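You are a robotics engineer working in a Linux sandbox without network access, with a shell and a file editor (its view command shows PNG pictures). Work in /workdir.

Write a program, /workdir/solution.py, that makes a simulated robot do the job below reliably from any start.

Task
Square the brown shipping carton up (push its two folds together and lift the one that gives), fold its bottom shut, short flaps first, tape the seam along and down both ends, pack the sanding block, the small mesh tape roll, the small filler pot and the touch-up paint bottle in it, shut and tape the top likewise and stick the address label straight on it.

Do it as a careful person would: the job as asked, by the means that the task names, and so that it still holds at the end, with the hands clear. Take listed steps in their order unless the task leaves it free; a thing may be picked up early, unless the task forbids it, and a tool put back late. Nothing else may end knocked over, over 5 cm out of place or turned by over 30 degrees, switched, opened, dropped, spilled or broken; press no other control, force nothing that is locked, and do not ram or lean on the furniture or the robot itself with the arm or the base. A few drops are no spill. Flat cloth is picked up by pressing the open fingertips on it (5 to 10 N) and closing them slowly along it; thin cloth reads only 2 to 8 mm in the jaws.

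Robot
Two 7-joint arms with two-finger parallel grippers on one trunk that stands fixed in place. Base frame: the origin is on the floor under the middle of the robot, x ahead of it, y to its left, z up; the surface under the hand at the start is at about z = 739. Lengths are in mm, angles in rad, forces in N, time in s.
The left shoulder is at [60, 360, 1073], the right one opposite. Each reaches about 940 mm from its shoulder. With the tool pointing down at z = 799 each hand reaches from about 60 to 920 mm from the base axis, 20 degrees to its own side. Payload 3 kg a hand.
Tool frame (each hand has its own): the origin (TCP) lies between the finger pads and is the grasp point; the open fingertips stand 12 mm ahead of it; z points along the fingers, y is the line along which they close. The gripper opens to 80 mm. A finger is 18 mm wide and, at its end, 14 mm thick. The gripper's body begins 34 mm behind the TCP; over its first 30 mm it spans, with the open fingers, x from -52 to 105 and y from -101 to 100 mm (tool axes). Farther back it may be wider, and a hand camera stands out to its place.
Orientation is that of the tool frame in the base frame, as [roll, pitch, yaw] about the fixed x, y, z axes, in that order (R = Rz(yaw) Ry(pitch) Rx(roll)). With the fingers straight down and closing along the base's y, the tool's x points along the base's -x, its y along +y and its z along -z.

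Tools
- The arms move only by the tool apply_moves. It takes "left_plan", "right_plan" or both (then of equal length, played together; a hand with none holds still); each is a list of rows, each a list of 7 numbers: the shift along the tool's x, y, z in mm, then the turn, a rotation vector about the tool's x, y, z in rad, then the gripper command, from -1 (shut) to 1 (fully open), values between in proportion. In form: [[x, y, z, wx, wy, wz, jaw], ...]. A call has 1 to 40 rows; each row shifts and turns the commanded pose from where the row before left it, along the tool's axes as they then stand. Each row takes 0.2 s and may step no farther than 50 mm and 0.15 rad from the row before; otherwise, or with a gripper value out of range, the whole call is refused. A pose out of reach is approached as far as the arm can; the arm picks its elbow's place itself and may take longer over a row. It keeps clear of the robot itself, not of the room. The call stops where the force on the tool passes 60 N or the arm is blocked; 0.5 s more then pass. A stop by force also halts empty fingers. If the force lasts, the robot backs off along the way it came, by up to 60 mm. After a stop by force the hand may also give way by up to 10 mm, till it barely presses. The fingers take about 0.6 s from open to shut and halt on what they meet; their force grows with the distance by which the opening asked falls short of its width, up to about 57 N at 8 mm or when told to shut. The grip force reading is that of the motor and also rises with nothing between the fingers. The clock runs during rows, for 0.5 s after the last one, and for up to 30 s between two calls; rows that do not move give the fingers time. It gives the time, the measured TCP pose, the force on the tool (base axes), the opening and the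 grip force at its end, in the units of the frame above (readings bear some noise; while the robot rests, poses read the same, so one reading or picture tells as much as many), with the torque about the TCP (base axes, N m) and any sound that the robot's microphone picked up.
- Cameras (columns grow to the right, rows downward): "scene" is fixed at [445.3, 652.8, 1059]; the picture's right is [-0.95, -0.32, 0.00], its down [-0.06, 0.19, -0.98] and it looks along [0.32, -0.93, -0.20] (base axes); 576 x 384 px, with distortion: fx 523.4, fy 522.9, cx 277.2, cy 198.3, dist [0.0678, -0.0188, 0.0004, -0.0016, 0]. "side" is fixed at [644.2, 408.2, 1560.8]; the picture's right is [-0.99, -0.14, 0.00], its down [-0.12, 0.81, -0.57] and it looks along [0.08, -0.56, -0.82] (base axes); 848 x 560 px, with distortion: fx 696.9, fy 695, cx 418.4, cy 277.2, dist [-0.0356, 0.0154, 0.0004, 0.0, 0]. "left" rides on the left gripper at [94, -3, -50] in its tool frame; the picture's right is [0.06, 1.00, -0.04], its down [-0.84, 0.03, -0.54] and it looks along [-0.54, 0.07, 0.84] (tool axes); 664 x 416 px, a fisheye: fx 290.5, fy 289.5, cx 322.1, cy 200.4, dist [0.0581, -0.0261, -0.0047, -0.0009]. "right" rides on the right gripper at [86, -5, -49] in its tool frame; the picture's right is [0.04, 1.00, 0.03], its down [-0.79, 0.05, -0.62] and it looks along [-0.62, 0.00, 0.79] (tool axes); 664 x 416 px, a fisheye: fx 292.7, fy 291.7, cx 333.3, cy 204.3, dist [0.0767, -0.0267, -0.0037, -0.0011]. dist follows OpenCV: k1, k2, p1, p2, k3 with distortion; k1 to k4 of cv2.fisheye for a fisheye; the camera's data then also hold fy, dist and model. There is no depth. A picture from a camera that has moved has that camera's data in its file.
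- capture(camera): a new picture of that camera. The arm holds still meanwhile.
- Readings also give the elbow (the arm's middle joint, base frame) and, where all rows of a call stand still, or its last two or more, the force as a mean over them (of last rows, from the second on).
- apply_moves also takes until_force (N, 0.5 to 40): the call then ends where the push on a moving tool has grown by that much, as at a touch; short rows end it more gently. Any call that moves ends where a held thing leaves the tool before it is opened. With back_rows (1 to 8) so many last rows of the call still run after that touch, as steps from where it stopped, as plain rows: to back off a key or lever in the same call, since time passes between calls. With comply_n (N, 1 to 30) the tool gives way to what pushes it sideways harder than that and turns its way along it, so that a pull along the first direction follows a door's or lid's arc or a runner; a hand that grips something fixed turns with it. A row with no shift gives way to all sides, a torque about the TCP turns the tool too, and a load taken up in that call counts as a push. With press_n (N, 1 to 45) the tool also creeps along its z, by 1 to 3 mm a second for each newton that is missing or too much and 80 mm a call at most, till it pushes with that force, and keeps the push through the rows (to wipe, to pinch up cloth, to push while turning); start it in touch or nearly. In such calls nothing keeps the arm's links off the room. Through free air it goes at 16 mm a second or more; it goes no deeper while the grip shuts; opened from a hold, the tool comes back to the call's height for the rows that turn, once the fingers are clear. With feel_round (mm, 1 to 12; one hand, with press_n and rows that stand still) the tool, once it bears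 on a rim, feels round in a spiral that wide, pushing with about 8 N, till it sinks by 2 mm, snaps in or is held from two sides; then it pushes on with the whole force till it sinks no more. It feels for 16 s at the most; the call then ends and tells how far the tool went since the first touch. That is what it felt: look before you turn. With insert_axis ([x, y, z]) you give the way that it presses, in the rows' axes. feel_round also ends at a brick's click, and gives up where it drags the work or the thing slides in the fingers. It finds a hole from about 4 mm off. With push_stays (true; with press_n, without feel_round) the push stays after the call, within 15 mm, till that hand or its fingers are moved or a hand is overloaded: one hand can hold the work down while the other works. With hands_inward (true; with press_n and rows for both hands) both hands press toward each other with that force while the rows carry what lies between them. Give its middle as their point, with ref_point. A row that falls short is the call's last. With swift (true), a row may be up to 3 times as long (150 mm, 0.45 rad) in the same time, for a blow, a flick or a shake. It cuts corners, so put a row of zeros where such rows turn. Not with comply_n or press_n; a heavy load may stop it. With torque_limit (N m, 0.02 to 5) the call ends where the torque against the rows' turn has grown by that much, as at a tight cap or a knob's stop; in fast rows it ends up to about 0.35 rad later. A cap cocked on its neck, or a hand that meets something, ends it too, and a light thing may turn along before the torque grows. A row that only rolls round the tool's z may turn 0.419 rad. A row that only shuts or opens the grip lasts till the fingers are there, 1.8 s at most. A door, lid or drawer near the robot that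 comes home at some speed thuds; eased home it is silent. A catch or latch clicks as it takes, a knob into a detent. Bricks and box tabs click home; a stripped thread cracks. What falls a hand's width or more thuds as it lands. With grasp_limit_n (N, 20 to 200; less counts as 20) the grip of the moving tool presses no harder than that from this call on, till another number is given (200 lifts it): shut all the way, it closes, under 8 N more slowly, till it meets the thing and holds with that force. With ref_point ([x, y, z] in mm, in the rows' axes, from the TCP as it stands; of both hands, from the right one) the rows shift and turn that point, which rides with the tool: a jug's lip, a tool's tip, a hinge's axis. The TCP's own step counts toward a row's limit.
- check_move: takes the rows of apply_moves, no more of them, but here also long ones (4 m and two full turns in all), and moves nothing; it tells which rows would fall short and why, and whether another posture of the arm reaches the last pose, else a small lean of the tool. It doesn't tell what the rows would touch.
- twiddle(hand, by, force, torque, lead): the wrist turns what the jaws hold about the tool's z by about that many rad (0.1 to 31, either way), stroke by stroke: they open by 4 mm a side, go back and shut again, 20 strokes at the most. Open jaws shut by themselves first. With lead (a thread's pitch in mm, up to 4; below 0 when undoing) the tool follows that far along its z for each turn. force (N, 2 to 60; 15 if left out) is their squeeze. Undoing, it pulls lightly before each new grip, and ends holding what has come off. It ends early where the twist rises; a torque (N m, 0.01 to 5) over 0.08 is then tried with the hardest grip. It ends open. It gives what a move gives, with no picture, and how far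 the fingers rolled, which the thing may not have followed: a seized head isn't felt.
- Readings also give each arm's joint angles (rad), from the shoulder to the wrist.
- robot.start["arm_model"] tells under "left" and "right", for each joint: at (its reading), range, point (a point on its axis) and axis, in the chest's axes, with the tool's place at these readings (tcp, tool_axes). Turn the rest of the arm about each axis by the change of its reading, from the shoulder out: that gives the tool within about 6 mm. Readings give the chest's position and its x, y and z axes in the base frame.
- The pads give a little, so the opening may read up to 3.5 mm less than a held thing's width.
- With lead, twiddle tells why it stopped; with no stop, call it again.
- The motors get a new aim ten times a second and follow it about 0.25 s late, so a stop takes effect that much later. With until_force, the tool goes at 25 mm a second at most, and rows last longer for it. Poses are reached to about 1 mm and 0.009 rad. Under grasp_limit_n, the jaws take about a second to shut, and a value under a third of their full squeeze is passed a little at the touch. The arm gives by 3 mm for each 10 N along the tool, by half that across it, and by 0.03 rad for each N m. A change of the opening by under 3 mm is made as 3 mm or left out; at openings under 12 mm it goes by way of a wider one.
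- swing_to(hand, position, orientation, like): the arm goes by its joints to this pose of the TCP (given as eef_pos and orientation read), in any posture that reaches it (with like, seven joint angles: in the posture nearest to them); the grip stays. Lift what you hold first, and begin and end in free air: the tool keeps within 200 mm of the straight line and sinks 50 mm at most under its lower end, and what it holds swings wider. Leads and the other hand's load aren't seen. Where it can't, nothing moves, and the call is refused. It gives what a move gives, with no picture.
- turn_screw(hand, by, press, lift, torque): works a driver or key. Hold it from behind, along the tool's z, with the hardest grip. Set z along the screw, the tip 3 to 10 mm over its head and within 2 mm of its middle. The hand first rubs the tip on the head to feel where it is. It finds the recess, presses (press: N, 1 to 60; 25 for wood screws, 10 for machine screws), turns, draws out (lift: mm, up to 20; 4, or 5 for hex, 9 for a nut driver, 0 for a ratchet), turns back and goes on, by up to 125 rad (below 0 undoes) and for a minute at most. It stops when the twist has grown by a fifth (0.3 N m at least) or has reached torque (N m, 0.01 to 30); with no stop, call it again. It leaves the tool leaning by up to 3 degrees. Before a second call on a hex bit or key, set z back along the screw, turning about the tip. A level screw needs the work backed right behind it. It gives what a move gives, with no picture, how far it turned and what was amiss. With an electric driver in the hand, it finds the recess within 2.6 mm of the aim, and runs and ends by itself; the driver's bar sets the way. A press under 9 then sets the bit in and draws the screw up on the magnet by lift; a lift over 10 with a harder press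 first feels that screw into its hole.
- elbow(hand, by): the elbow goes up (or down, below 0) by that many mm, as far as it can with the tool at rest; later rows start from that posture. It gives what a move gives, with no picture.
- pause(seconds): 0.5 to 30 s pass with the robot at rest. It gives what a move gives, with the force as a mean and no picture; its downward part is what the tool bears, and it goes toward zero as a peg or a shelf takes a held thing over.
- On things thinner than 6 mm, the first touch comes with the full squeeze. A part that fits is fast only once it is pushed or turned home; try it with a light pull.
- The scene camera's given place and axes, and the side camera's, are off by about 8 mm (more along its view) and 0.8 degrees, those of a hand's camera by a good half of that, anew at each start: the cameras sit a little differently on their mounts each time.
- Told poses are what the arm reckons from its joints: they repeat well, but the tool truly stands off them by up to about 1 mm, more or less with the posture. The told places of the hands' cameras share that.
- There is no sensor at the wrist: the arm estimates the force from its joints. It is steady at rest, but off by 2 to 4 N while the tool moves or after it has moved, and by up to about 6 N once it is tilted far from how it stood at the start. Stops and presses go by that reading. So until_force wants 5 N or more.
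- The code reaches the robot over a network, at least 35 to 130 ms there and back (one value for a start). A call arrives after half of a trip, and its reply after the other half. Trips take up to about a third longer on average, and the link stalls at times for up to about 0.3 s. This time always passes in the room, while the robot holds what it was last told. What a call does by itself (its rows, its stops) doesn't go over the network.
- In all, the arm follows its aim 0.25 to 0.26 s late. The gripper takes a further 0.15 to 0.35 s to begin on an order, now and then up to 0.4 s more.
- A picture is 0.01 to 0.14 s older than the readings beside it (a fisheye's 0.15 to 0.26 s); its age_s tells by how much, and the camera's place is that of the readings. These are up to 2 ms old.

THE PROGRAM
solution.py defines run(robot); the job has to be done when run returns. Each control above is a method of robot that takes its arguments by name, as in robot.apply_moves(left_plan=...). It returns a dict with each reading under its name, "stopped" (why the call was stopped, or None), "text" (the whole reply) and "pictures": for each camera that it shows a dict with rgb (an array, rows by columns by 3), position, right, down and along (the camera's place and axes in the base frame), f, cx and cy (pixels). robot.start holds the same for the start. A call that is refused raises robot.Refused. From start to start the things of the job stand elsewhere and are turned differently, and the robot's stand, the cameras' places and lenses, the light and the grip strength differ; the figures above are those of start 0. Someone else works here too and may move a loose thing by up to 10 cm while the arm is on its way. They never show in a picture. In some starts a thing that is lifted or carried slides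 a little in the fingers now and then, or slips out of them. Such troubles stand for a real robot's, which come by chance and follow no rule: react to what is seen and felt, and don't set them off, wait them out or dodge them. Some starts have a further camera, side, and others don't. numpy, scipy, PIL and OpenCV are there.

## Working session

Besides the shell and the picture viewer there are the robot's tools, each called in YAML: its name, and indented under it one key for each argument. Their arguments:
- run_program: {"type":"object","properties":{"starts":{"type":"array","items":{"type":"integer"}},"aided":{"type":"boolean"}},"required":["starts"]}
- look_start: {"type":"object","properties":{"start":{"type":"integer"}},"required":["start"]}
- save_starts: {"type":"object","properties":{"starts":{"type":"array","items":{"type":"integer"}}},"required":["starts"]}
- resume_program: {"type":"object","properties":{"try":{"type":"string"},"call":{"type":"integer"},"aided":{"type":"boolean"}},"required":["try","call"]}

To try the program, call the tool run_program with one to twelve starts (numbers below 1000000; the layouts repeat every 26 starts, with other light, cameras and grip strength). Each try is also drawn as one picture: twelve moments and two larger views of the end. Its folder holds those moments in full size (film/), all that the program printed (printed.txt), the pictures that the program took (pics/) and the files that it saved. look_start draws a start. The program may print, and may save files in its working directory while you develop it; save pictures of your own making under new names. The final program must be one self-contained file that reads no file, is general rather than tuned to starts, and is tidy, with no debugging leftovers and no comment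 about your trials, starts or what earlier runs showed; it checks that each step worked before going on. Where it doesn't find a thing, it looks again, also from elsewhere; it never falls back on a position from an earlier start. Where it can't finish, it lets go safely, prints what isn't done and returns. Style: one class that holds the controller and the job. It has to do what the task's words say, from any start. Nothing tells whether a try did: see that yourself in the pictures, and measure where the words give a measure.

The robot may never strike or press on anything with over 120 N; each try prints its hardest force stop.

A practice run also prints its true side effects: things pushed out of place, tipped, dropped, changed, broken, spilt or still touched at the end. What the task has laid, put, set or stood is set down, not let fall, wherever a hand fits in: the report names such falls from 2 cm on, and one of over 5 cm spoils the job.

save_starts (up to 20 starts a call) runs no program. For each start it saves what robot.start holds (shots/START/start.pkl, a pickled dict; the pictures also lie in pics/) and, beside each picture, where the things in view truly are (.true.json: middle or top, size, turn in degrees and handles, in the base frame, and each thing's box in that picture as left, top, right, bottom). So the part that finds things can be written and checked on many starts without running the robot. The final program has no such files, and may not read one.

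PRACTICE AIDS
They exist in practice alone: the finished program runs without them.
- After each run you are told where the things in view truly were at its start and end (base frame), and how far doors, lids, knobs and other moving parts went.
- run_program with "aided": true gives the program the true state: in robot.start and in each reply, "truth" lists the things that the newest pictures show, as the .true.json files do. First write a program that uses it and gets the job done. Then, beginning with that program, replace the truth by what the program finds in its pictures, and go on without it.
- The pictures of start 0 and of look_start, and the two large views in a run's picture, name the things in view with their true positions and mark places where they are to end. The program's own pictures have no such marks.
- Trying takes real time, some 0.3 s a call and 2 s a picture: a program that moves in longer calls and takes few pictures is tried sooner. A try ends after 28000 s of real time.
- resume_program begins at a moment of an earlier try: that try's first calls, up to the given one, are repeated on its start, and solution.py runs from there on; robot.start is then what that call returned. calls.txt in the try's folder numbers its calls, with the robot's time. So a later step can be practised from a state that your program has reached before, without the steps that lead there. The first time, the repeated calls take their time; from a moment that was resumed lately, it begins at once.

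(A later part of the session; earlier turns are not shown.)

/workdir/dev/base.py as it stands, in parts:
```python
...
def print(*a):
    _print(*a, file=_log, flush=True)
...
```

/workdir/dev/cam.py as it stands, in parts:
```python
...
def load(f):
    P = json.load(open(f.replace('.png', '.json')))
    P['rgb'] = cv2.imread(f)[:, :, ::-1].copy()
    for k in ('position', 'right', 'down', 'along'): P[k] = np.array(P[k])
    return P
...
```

View /workdir/runs/057_start2/film.png

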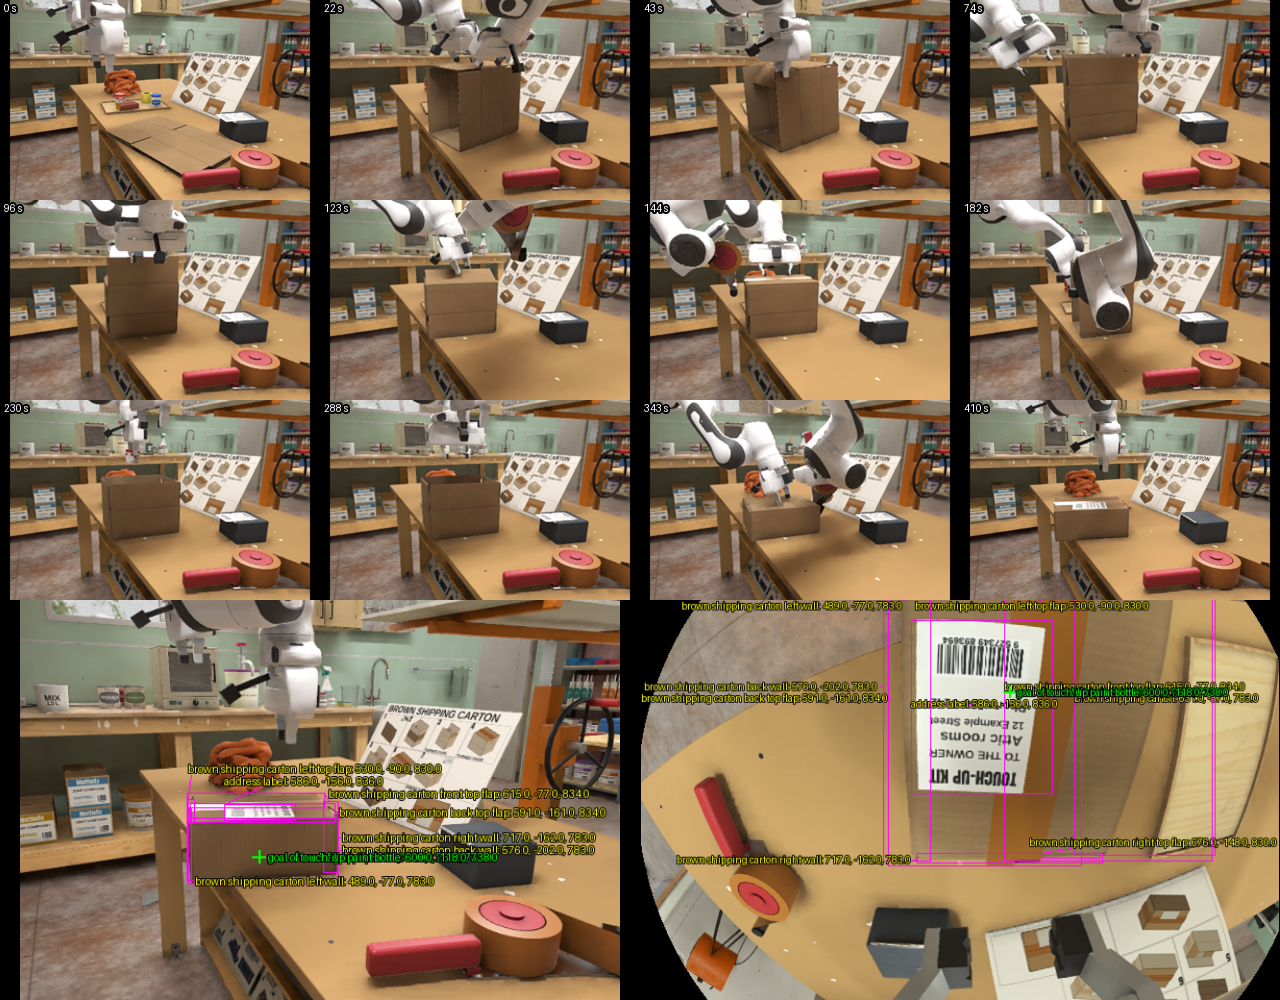

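```bash
cd /workdir
for r in 057_start2 057_start12; do echo "## $r"; sed -n '/== brace/,/== fetch_gun/p;/== turn_over/,/== pack/p' runs/$r/log.txt | cut -c1-120 | sed 's/  */ /g; s/:[0-9]* L/ L/'; done; python3 - <<'P'
import pickle,numpy as np
for s in range(13):
    d=pickle.load(open(f'/workdir/shots/{s}/start.pkl','rb'))
    print(s, {k:(np.round(p['position']).astype(int).tolist(), np.round(p['along'],2).tolist(), p['rgb'].shape[:2], int(p['f'])) for k,p in d['pictures'].items() if k in('scene',)}, [(k, p['rgb'].shape[1], int(p['f']), p.get('model')) for k,p in d['pictures'].items() if k!='scene'])
P
```

```text
## 057_start2
== brace t=18
10 brace L -1,1,14 R 2,2,0 | c=-4,0,122 y1 tilt88 th88 
11 brace L -1,2,14 R 0,-3,15 | c=-4,0,122 y0 tilt89 th88 
12 brace L 1,-2,2 R 0,-3,16 | c=-4,0,122 y-1 tilt89 th89 
13 brace L 1,-5,2 R 0,2,14 | c=-3,2,122 y0 tilt89 th89 b:94,0,0,0 
14 brace L 0,-1,1 R 0,1,13 | c=-3,2,122 y1 tilt89 th89 b:47,0,0,0 
15 brace L 0,0,2 R -1,3,0 | c=-13,1,122 y0 tilt84 th84 b:47,0,-4,0 
== steer t=36
16 steer L 1,-1,1 R -2,2,2 | c=-13,1,122 y0 tilt84 th84 
17 steer L 1,-1,1 R -3,2,2 | c=-10,1,122 y1 tilt84 th84 gripr 2/40 
18 steer L 2,0,3 R 0,1,2 | c=-10,1,122 y0 tilt84 th84 gripr 2/41 
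19 steer L 1,0,3 R -1,1,1 | c=-10,2,122 y0 tilt83 th84 
20 steer L 0,-2,2 R 0,0,1 | c=-10,2,122 y0 tilt83 th84 
== stand t=47
21 tip L -1,-2,3 R -2,0,4 | c=7,8,122 y0 tilt83 th84 
22 tip L -15,-2,8 R 15,1,6 | c=1,11,122 y0 tilt89 th89 
23 tip L -13,-1,2 R 15,1,-1 | c=1,10,145 y-19 th90 
24 tip L -12,-1,2 R 10,1,0 | c=-1,-1,152 y0 tilt89 th90 
25 tip L -1,-2,1 R 0,3,0 | c=0,-3,136 y1 th85 
26 tip L -1,0,3 R -1,1,0 | c=0,-3,136 y1 th85 
== short_bottom t=63
27 ready L 1,2,1 R -1,0,2 | c=0,-3,136 y1 th85 
28 swing L 3,-2,1 R -1,0,2 | c=0,-3,136 y1 th85 
29 fold_short L 0,0,3 R -1,0,0 | c=0,0,136 y0 th85 
30 fold_short L 0,0,3 R -1,-1,10 | c=-6,2,136 y-4 th88 b:92,0,-2,0 
31 fold_short L -2,-1,7 R 0,0,8 | c=-1,1,136 y-1 th88 b:93,90,-2,0 
32 fold_short L -1,-1,6 R -1,0,1 | c=-1,1,136 y-1 th88 b:52,90,-2,0 
33 fold_short L 0,0,5 R -3,1,2 | c=0,1,136 y0 th88 
34 fold_short L 1,1,4 R -2,0,6 | c=0,1,136 y-1 th88 b:91,92,-2,0 
35 fold_short L 1,0,1 R -2,0,8 | c=0,1,136 y-1 th88 
== long_bottom t=87
36 fold_long L -3,-1,2 R -1,0,7 | c=0,0,136 y0 th88 
37 fold_long L -1,-2,11 R -1,1,6 | c=1,0,136 y0 th88 b:91,91,90,0 
38 fold_long L 1,0,10 R -1,1,2 | c=1,0,136 y0 th88 
39 fold_long L -2,-1,10 R 0,1,6 | c=0,0,136 y0 th88 b:90,90,90,90 
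40 fold_long L -1,-1,3 R -1,1,2 | c=0,-1,136 y0 th88 b:89,89,51,44 
== fetch_gun t=101
== turn_over t=156
64 ready L 1,2,2 R -2,0,2 | c=0,1,136 y2 th88 
65 swing L 1,1,1 R -2,0,2 | c=0,1,136 y2 th88 
66 tip L -2,-3,2 R -2,1,2 | c=0,0,136 y0 th88 
67 tip L -16,-2,5 R 13,0,4 | c=-1,2,136 y0 th88 
68 tip L -15,-2,1 R 13,0,-2 | c=-1,1,158 y0 th88 
69 tip L -13,-2,4 R 11,3,1 | c=0,43,148 y9 th88 
70 tip L 2,-3,3 R -1,2,0 | c=-3,42,122 y0 tilt92 th88 
71 tip L 0,-1,3 R -1,2,0 | c=-3,42,122 y0 tilt92 th88 
72 tip L -2,-2,2 R -1,2,2 | c=-3,42,122 y0 tilt92 th88 
73 tip L -14,-4,2 R 12,1,4 | c=-3,44,123 y-1 tilt92 th88 t:0,0,6,5 
74 tip L -13,-4,-3 R 11,3,4 | c=-2,44,146 y9 tilt91 th88 
75 tip L -11,-6,2 R 10,4,1 | c=0,2,76 y-2 tilt89 th88 
76 tip L 1,-3,1 R -2,2,-1 | c=-2,-1,52 y-2 th88 t:0,0,1,1 
77 tip L -1,-2,2 R -1,3,-1 | c=-2,-1,52 y-2 th88 
== pack t=188
## 057_start12
== brace t=18
10 brace L 0,-1,18 R 0,-1,-3 | c=-3,1,124 y0 tilt89 th89 
11 brace L 0,1,18 R -2,-2,14 | c=-4,1,124 y0 tilt89 th89 
12 brace L -1,2,1 R -2,-3,16 | c=-3,1,124 y-1 tilt89 th89 
13 brace L 2,-4,0 R -1,5,14 | c=-3,5,124 y0 tilt89 th89 b:91,0,0,0 
14 brace L 1,1,3 R 0,3,15 | c=-3,5,124 y11 tilt89 th89 b:45,0,0,0 
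15 brace L -1,1,3 R 1,-2,-2 | c=-13,1,122 y-1 tilt83 th83 b:45,0,-4,0 
== steer t=35
16 steer L 1,2,2 R 0,-2,-1 | c=-13,1,122 y-1 tilt83 th83 
17 steer L 1,2,2 R 1,-2,-1 | c=-9,0,124 y1 tilt84 th84 gripr 3/23 
18 steer L 0,2,1 R -1,-2,0 | c=-12,0,125 y0 tilt85 th84 gripr 3/23 
19 steer L 0,2,1 R 0,-1,-1 | c=-13,1,122 y0 tilt83 th83 
20 steer L 0,1,1 R 1,0,-1 | c=-13,1,122 y0 tilt83 th83 
== stand t=47
21 tip L 2,-1,0 R -1,-1,-3 | c=5,5,122 y0 tilt83 th83 
22 tip L -13,-2,6 R 13,-1,0 | c=-1,6,124 y2 th90 
23 tip L -12,-2,1 R 13,0,-5 | c=-1,6,146 y-35 th90 
24 tip L -12,-1,2 R 12,-1,-3 | c=-1,0,156 y0 tilt89 th91 
25 tip L 4,-1,2 R -2,0,-3 | c=1,-3,136 y1 th84 
26 tip L 2,-2,2 R -1,1,-3 | c=1,-3,136 y1 th84 
== short_bottom t=62
27 ready L -1,1,2 R 1,-2,0 | c=1,-3,136 y1 th84 
28 fold_short L 0,1,1 R 0,-1,0 | c=0,0,136 y0 th84 
29 fold_short L 0,1,1 R 1,-2,7 | c=-7,0,136 y-4 th88 b:93,0,-2,0 
30 fold_short L -1,0,6 R 2,0,5 | c=-1,2,136 y-1 th88 b:94,90,-2,0 
31 fold_short L 1,1,5 R -1,-1,-1 | c=0,4,136 y-1 th88 b:52,91,-2,0 
32 fold_short L 1,-1,4 R 1,-1,-1 | c=0,3,136 y0 th88 
33 fold_short L 2,1,3 R 2,-2,3 | c=0,2,136 y-1 th88 b:92,92,-2,0 
34 fold_short L 0,-1,2 R 1,-2,3 | c=0,2,136 y-1 th88 
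== long_bottom t=84
35 fold_long L 0,0,1 R 2,-2,3 | c=0,0,136 y0 th88 
36 fold_long L -1,0,13 R 3,-1,2 | c=1,0,136 y0 th88 b:92,92,90,0 
37 fold_long L 1,-1,14 R 0,-1,-2 | c=2,0,136 y0 th88 
38 fold_long L -3,-2,13 R 4,-1,4 | c=0,0,136 y0 th88 b:90,90,90,90 
39 fold_long L 1,-1,0 R 0,-1,-1 | c=0,-1,136 y0 th88 b:89,89,51,44 
== fetch_gun t=98
== turn_over t=154
63 ready L 1,1,1 R 0,0,0 | c=-1,1,136 y0 th88 
64 swing L 0,1,1 R 0,0,0 | c=-1,1,136 y0 th88 
65 swing L 1,1,1 R 0,-1,-1 | c=-1,1,136 y0 th88 
66 tip L 1,-1,2 R -1,0,-2 | c=0,0,136 y0 th88 
67 tip L -12,-1,2 R 15,-2,0 | c=-1,1,136 y0 th88 
68 tip L -14,-1,2 R 15,-1,-5 | c=-1,1,160 y0 th88 
69 tip L -13,-1,0 R 14,0,-2 | c=-1,44,148 y8 th88 
70 tip L 2,-3,1 R -1,-1,-4 | c=-3,43,124 y-1 tilt92 th88 
71 tip L 0,-3,2 R -1,0,-2 | c=-3,43,124 y-1 tilt92 th88 
72 tip L 1,-3,1 R 1,0,-3 | c=-3,43,124 y-1 tilt92 th88 
73 tip L -12,-2,4 R 12,-1,-1 | c=-3,45,124 y-4 tilt92 th88 t:0,0,7,5 
74 tip L -12,-2,-3 R 13,0,-2 | c=-2,45,146 y4 tilt91 th88 
75 tip L -9,-4,0 R 10,2,-4 | c=-1,1,76 y-1 tilt89 th88 
76 tip L 2,-3,0 R -1,0,-2 | c=-1,-1,52 y-1 th88 t:0,0,1,1 
77 tip L 1,-2,0 R 0,-1,-3 | c=-1,-1,52 y-1 th88 
== pack t=189
0 {'scene': ([445, 653, 1059], [0.32, -0.93, -0.2], (384, 576), 523)} [('right', 664, 292, 'fisheye'), ('left', 664, 290, 'fisheye'), ('side', 848, 696, 'radial')]
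1 {'scene': ([180, 476, 1221], [0.56, -0.73, -0.4], (384, 576), 513)} [('right', 664, 306, 'fisheye'), ('left', 664, 303, 'fisheye'), ('side', 848, 572, 'radial')]
2 {'scene': ([272, -880, 1063], [0.49, 0.83, -0.26], (384, 576), 449)} [('right', 664, 294, 'fisheye'), ('left', 664, 303, 'fisheye'), ('side', 848, 627, 'radial')]
3 {'scene': ([195, 677, 1153], [0.64, -0.71, -0.3], (384, 576), 533)} [('right', 664, 305, 'fisheye'), ('left', 664, 306, 'fisheye'), ('side', 848, 513, 'radial')]
4 {'scene': ([-131, 674, 1346], [0.71, -0.59, -0.39], (384, 576), 523)} [('right', 664, 284, 'fisheye'), ('left', 664, 274, 'fisheye'), ('side', 848, 718, 'radial')]
5 {'scene': ([277, 735, 1113], [0.5, -0.82, -0.27], (384, 576), 518)} [('right', 664, 321, 'fisheye'), ('left', 664, 299, 'fisheye'), ('side', 848, 613, 'radial')]
6 {'scene': ([201, 631, 1058], [0.59, -0.79, -0.19], (384, 576), 528)} [('right', 664, 288, 'fisheye'), ('left', 664, 300, 'fisheye'), ('side', 848, 739, 'radial')]
7 {'scene': ([-41, -884, 1185], [0.62, 0.74, -0.27], (384, 576), 513)} [('right', 664, 270, 'fisheye'), ('left', 664, 288, 'fisheye'), ('side', 848, 619, 'radial')]
8 {'scene': ([471, 1149, 1338], [0.21, -0.9, -0.37], (384, 576), 518)} [('right', 664, 290, 'fisheye'), ('left', 664, 276, 'fisheye'), ('side', 848, 547, 'radial')]
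9 {'scene': ([290, 705, 1272], [0.43, -0.77, -0.47], (384, 576), 494)} [('right', 664, 294, 'fisheye'), ('left', 664, 288, 'fisheye'), ('side', 848, 609, 'radial')]
10 {'scene': ([226, 696, 1150], [0.58, -0.76, -0.3], (384, 576), 518)} [('right', 664, 288, 'fisheye'), ('left', 664, 302, 'fisheye'), ('side', 848, 557, 'radial')]
11 {'scene': ([639, 721, 1110], [0.15, -0.96, -0.25], (384, 576), 527)} [('right', 664, 296, 'fisheye'), ('left', 664, 292, 'fisheye'), ('side', 848, 732, 'radial')]
12 {'scene': ([175, -526, 1213], [0.59, 0.68, -0.43], (384, 576), 436)} [('right', 664, 312, 'fisheye'), ('left', 664, 266, 'fisheye'), ('side', 848, 677, 'radial')]
```

```bash
cd /workdir && cat dev/cam.py && cat dev/dry.py | sed -n 1,107p && python3 -c "
import cv2,scipy,numpy; print(cv2.__version__, scipy.__version__, numpy.__version__, hasattr(cv2,'SIFT_create'))
import pickle
for s in range(13):
    d=pickle.load(open(f'/workdir/shots/{s}/start.pkl','rb')); print(d['left_eef_pos'], d['right_eef_pos'], d['chest position'], d['arm_model']['left']['point'][:2])
print({k:(v if k!='rgb' else v.shape) for k,v in d['pictures']['left'].items()}); print(d.keys())"
```

```text
import numpy as np, cv2, json, glob, pickle
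def project(P, X):
    X = np.asarray(X, float) - P['position']
    x, y, z = X @ np.array(P['right']), X @ np.array(P['down']), X @ np.array(P['along'])
    k = P['dist']
    if P['model'] == 'fisheye':
        r = np.hypot(x, y) + 1e-9
        t = np.arctan2(r, z)
        d = t * (1 + k[0] * t**2 + k[1] * t**4 + k[2] * t**6 + k[3] * t**8)
        d = np.where(t < 1.12, d, 50)
        a, b = d * x / r, d * y / r
    else:
        z = np.maximum(z, 1e-3)
        x, y = x / z, y / z
        r2 = x * x + y * y
        g = np.where(r2 < 1.2, 1 + k[0] * r2 + k[1] * r2**2 + k[4] * r2**3, 50)
        a = x * g + 2 * k[2] * x * y + k[3] * (r2 + 2 * x * x)
        b = y * g + k[2] * (r2 + 2 * y * y) + 2 * k[3] * x * y
    return np.stack([P['f'] * a + P['cx'], P['fy'] * b + P['cy']], -1)
def load(f):
    P = json.load(open(f.replace('.png', '.json')))
    P['rgb'] = cv2.imread(f)[:, :, ::-1].copy()
    for k in ('position', 'right', 'down', 'along'): P[k] = np.array(P[k])
    return P
def plane(P, o, ex, ey, w, h, s=1.):
    """picture on plane: centre o, columns along ex, rows along ey, w x h mm, s px/mm"""
    a = (np.arange(int(w * s)) + .5) / s - w / 2; b = (np.arange(int(h * s)) + .5) / s - h / 2
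    X = np.array(o, float) + a[None, :, None] * np.array(ex) + b[:, None, None] * np.array(ey)
    uv = project(P, X).astype(np.float32)
    return cv2.remap(P['rgb'], uv[..., 0], uv[..., 1], cv2.INTER_CUBIC)
def truth(s):
    T = {}
    for f in glob.glob(f'/workdir/shots/{s}/pics/*.true.json'):
        for t in json.load(open(f))['things']: T[t['name'].replace('brown shipping carton', 'C')] = t
    return T
def grid(im, s, step=20, col=(0, 255, 255)):
    im = im.copy(); h, w = im.shape[:2]
    o = im.copy()
    for k in range(-50, 50):
        x = int(w / 2 + k * step * s); y = int(h / 2 + k * step * s)
        if 0 <= x < w: cv2.line(o, (x, 0), (x, h), col, 1)
        if 0 <= y < h: cv2.line(o, (0, y), (w, y), col, 1)
    im = cv2.addWeighted(im, .75, o, .25, 0)
    for k in range(-50, 50):
        x = int(w / 2 + k * step * s); y = int(h / 2 + k * step * s)
        if 0 <= x < w: cv2.putText(im, str(k * step), (x + 1, 10), 0, .35, (255, 255, 255))
        if 0 <= y < h: cv2.putText(im, str(k * step), (0, y - 1), 0, .35, (255, 255, 255))
    return im
def save(f, im): cv2.imwrite(f, im[:, :, ::-1] if im.ndim == 3 else im)
def tile(ims, cols):
    h = max(i.shape[0] for i in ims); w = max(i.shape[1] for i in ims)
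    M = np.zeros((h * ((len(ims) + cols - 1) // cols), w * cols, 3), np.uint8)
    for k, i in enumerate(ims):
        if i.ndim == 2: i = np.dstack([i] * 3)
        M[k // cols * h:k // cols * h + i.shape[0], k % cols * w:k % cols * w + i.shape[1]] = i
    return M
"""dry.py FIRST LAST starts...: kinematic dry run; prints reach misses, arm clearance, joint margins"""
import sys; sys.path.insert(0,'/workdir/dev')
import numpy as np, pickle, importlib
import kin, body, cam
import job
from job import *
RAD=np.array([60,60,48,55,50,48,34,20,10])
GUN={1:(560,-600,60),2:(704,-545,-19),3:(700,-400,0),4:(800,-500,25),5:(700,-470,20),6:(700,-500,0),7:(790,-480,70),11:(650,-580,-35),12:(780,-340,-10)}
EDGE = {0: (515, -8), 1: (490, -9), 2: (535, -3), 3: (550, -5), 4: (540, 0), 5: (540, -5), 6: (520, -5), 7: (580, 5), 8: (505, -5), 9: (510, -8), 10: (540, -3), 11: (548, -5), 12: (545, 0)}
class Dry(Packer):
    def __init__(self,s):
        S=pickle.load(open(f'/workdir/shots/{s}/start.pkl','rb'))
        self.T=cam.truth(s); self.s=s
        self.q={h:np.array(S[h+'_joint angles']) for h in HANDS}
        self.aim={h:kin.ARM[h].fk(self.q[h])[0] for h in HANDS}; self.home=dict(self.aim); self.model=S['arm_model']
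        self.jaw={h:80 for h in HANDS}; self.now={'text':'rip snap'}; self.out={}; self.quiet=True
    def at(self,h): return self.aim[h]
    shoulder = {'left': np.array([60, 360, 1073.]), 'right': np.array([60, -360, 1073.])}
    unsure={'left':0,'right':0}
    def force(self,h): return np.zeros(3)
    def gap(self,h): return 55
    def note(self,k,val,worse):
        f=sys._getframe(2)
        while f.f_code.co_name in ('both','<lambda>','go','call','swing','move','rest'): f=f.f_back
        key=('%s:%d'%(f.f_code.co_name,f.f_lineno),k)
        self.out[key]=worse(self.out.get(key,val),val)
    def call(self,name,**a):
        if self.quiet: return {'stopped':None}
        if name=='swing_to':
            h=a['hand']; T=pose(np.array(a['position']),Rotation.from_euler('xyz',a['orientation']).as_matrix())
            self.q[h],e,_=kin.ARM[h].follow([T],np.array(a['like']))[0]
            if e>4: self.note(h[0]+'swing',e,max)
        if name=='apply_moves':
            plans={h:a[h+'_plan'] for h in HANDS if h+'_plan' in a}
            if not hasattr(self,'cur'): self.cur=dict(self.aim)
            for i in range(len(list(plans.values())[0])):
                for h,p in plans.items():
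                    r=p[i]; self.cur[h]=self.cur[h]@pose(np.array(r[:3]),Rotation.from_rotvec(r[3:6]).as_matrix())
                    q,e=kin.ARM[h].ik(self.cur[h],self.q[h],8)
                    if e>3: q,e=kin.ARM[h].ik(self.cur[h],q,20)
                    self.q[h]=q
                    if e>4: self.note(h[0]+'MISS',e,max)
                    if q[3]<.75: self.note(h[0]+'q4',100*q[3],min)
                    if q[5]<(-.45 if self.step=='label' else -.1): self.note(h[0]+'q6',100*q[5],min)
                D=body.dists(self.q['left'],self.q['right'],self.jaw)-RAD[:,None]-RAD[None]
                box=self.box()
                if box:
                    c,half,top,skew=box
                    for h in HANDS:
                        for k,P in list(enumerate(body.parts(h,self.q[h])))[2:5]:
                            p=(P-c)@np.array([self.u,self.v,UP]).T; p[:,0]+=skew*np.minimum(p[:,2],top)
                            e=np.linalg.norm(np.maximum(abs(p)-[*half,top],0),axis=1).min()-RAD[k]
                            if e<(-8 if self.step=='pack' else 12): self.note(h[0]+body.NAMES[k]+'-BOX',e,min)
                if D.min()<15: k=D.argmin(); self.note(body.NAMES[k//9]+'-'+body.NAMES[k%9],D.min(),min)
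        return {'stopped':None}
    def go(self,*a,**k):
        self.cur=dict(self.aim); self.at=lambda h:self.want.get(h,self.aim[h])
        P=dict(zip(HANDS,a)); P.update({h:k[h] for h in HANDS if h in k})
        self.want={h:(p[-1] if isinstance(p,list) else p) for h,p in P.items() if p is not None}
        self.last=self.aim['right'][:3,3]; r=Packer.go(self,*a,**k); self.now.update({h+'_joint angles':self.q[h] for h in HANDS}); return r
    def box(self):
        if self.step=='square':
            R,L=(self.cur[h]@np.r_[t,1] for h,t in (('right',(-9,0,12)),('left',(8,40,12))))
            top=L[2]-self.table+4
            if top<80: return
            a=(R[:3]-self.centre)@self.u if top<232 else 14
            return self.spot(a-85,0,0),(89,136),top,((R-L)[:3]@self.u-170)/top
        if self.step in ('brace','steer'): return self.spot(0,0,0),(89,136),248,0
        if self.step in ('pack','short_top','long_top'): return self.centre,(89,124),190,0
        if self.step in ('short_bottom','long_bottom'): return self.centre,(89,124),271,0
    def find_label(self):
        L = self.T['address label']
        return np.array(L['centre']) + .5 * UP, np.array([cos(L['yaw'] + 90), sin(L['yaw'] + 90), 0])
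    def slide(self,a,b,h):
        Packer.slide(self,a,b,h); self.place(self.spot(a,b,0),self.yaw); self.out[('slide','%d,%d'%(a,b))]=h
    def survey(self):
        C=self.T['C']; self.table=C['foot_top_z'][0]+.5
        self.place(C['centre'],C['yaw']+90); self.place(self.spot(85,0,0),self.yaw)
        x, a = EDGE[self.s]
        self.edge, self.inward = np.array([x, -150, 0]), np.array([cos(a), sin(a), 0])
        self.find_goods()
        self.gun = self.find_gun()

    def find_goods(self):
        self.goods = {}
        for n, k in (('block', 'sanding block'), ('roll', 'small mesh tape roll'), ('pot', 'small filler pot'), ('bottle', 'touch-up paint bottle')):
            t = self.T[k]
            self.goods[n] = Thing(place=np.array([*t['centre'][:2], t['foot_top_z'][1]]), width=t['size'][0], length=t['size'][n == 'block'], height=t['size'][2], yaw=t['yaw'])
    def find_blank(self): pass

    def locate(self,*a,**k): pass
    def find_gun(self):
        g=self.T.get('red tape gun') or {'centre':[*GUN[self.s][:2],self.table+29],'yaw':GUN[self.s][2]}
        return np.array(g['centre'],float),np.array([cos(g['yaw']),sin(g['yaw']),0])
def one(s):
    d=Dry(s); S=d.STEPS
    for k,n in enumerate(S[:S.index(sys.argv[2])+1]):
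        if n==sys.argv[1]:
            d.quiet=False
            for h in HANDS: d.q[h]=kin.ARM[h].follow([d.aim[h]],d.q[h],10)[0][0]
        d.step=n; getattr(d,n)()
    by={}
    for (l,k),v in d.out.items(): by.setdefault(l,[]).append('%s %d'%(k,v))
    return '%2d %s '%(s,(*d.site[:2].round().tolist(),d.hook))+'; '.join(l+' '+','.join(v) for l,v in by.items())
if __name__=='__main__':
    from multiprocessing import Pool
    print('\n'.join(Pool(2).map(one,[int(a) for a in sys.argv[3:]] or range(13))))
4.12.0 1.16.1 2.3.5 True
[502.0, 189.7, 1056.8] [495.5, -335.3, 1019.4] [0.1, 0.1, 1073.1] [[60.0, 360.0, 0.0], [60.0, 360.0, 0.0]]
[525.6, 88.8, 1038.8] [517.0, -320.2, 1081.6] [-0.0, 0.0, 1073.0] [[60.0, 360.0, 0.0], [60.0, 360.0, 0.0]]
[506.5, 180.4, 1082.1] [460.5, -272.1, 991.3] [-0.1, 0.0, 1073.0] [[60.0, 360.0, 0.0], [60.0, 360.0, 0.0]]
[469.0, 224.8, 1086.0] [514.7, -117.2, 1098.7] [-0.1, 0.2, 1072.8] [[60.0, 360.0, 0.0], [60.0, 360.0, 0.0]]
[481.2, 221.3, 1086.0] [600.4, -295.9, 1025.9] [-0.1, -0.1, 1072.9] [[60.0, 360.0, 0.0], [60.0, 360.0, 0.0]]
[567.1, 323.0, 1022.8] [557.4, -199.0, 1014.2] [-0.0, -0.0, 1073.0] [[60.0, 360.0, 0.0], [60.0, 360.0, 0.0]]
[637.0, 216.8, 1095.6] [607.3, -219.7, 1046.2] [0.1, 0.0, 1072.8] [[60.0, 360.0, 0.0], [60.0, 360.0, 0.0]]
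[501.5, 329.5, 1075.6] [587.2, -132.8, 992.7] [-0.0, 0.0, 1073.1] [[60.0, 360.0, 0.0], [60.0, 360.0, 0.0]]
[541.8, 234.2, 1022.0] [543.5, -241.3, 1100.3] [0.1, -0.1, 1073.0] [[60.0, 360.0, 0.0], [60.0, 360.0, 0.0]]
[573.5, 242.5, 1044.7] [538.7, -267.5, 1045.7] [0.1, -0.1, 1073.1] [[60.0, 360.0, 0.0], [60.0, 360.0, 0.0]]
[580.2, 381.2, 1051.2] [666.8, -167.8, 1024.2] [-0.0, -0.1, 1072.9] [[60.0, 360.0, 0.0], [60.0, 360.0, 0.0]]
[564.3, 153.7, 1030.6] [473.8, -238.4, 1049.8] [0.1, -0.0, 1073.0] [[60.0, 360.0, 0.0], [60.0, 360.0, 0.0]]
[457.9, 351.6, 1084.8] [546.6, -99.3, 1037.6] [-0.1, 0.1, 1072.9] [[60.0, 360.0, 0.0], [60.0, 360.0, 0.0]]
{'position': array([ 365.5,  345.8, 1132.7]), 'right': array([0.0026, 0.9991, 0.0438]), 'down': array([ 0.8691, -0.024 ,  0.4941]), 'along': array([ 0.4947,  0.0368, -0.8683]), 'f': 266.3, 'cx': 339.3, 'cy': 199.7, 'fy': 265.4, 'dist': array([ 0.0966, -0.0006, -0.0038,  0.0001]), 'model': 'fisheye', 'age_s': 0.197, 'rgb': (416, 664, 3)}
dict_keys(['stopped', 'text', 'time_s', 'left_eef_pos', 'left_orientation', 'left_contact_force', 'left_torque', 'left_finger_gap', 'left_finger_force', 'left_joint angles', 'left_elbow', 'right_eef_pos', 'right_orientation', 'right_contact_force', 'right_torque', 'right_finger_gap', 'right_finger_force', 'right_joint angles', 'right_elbow', 'chest position', 'chest axes', 'pictures', 'arm_model'])
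```

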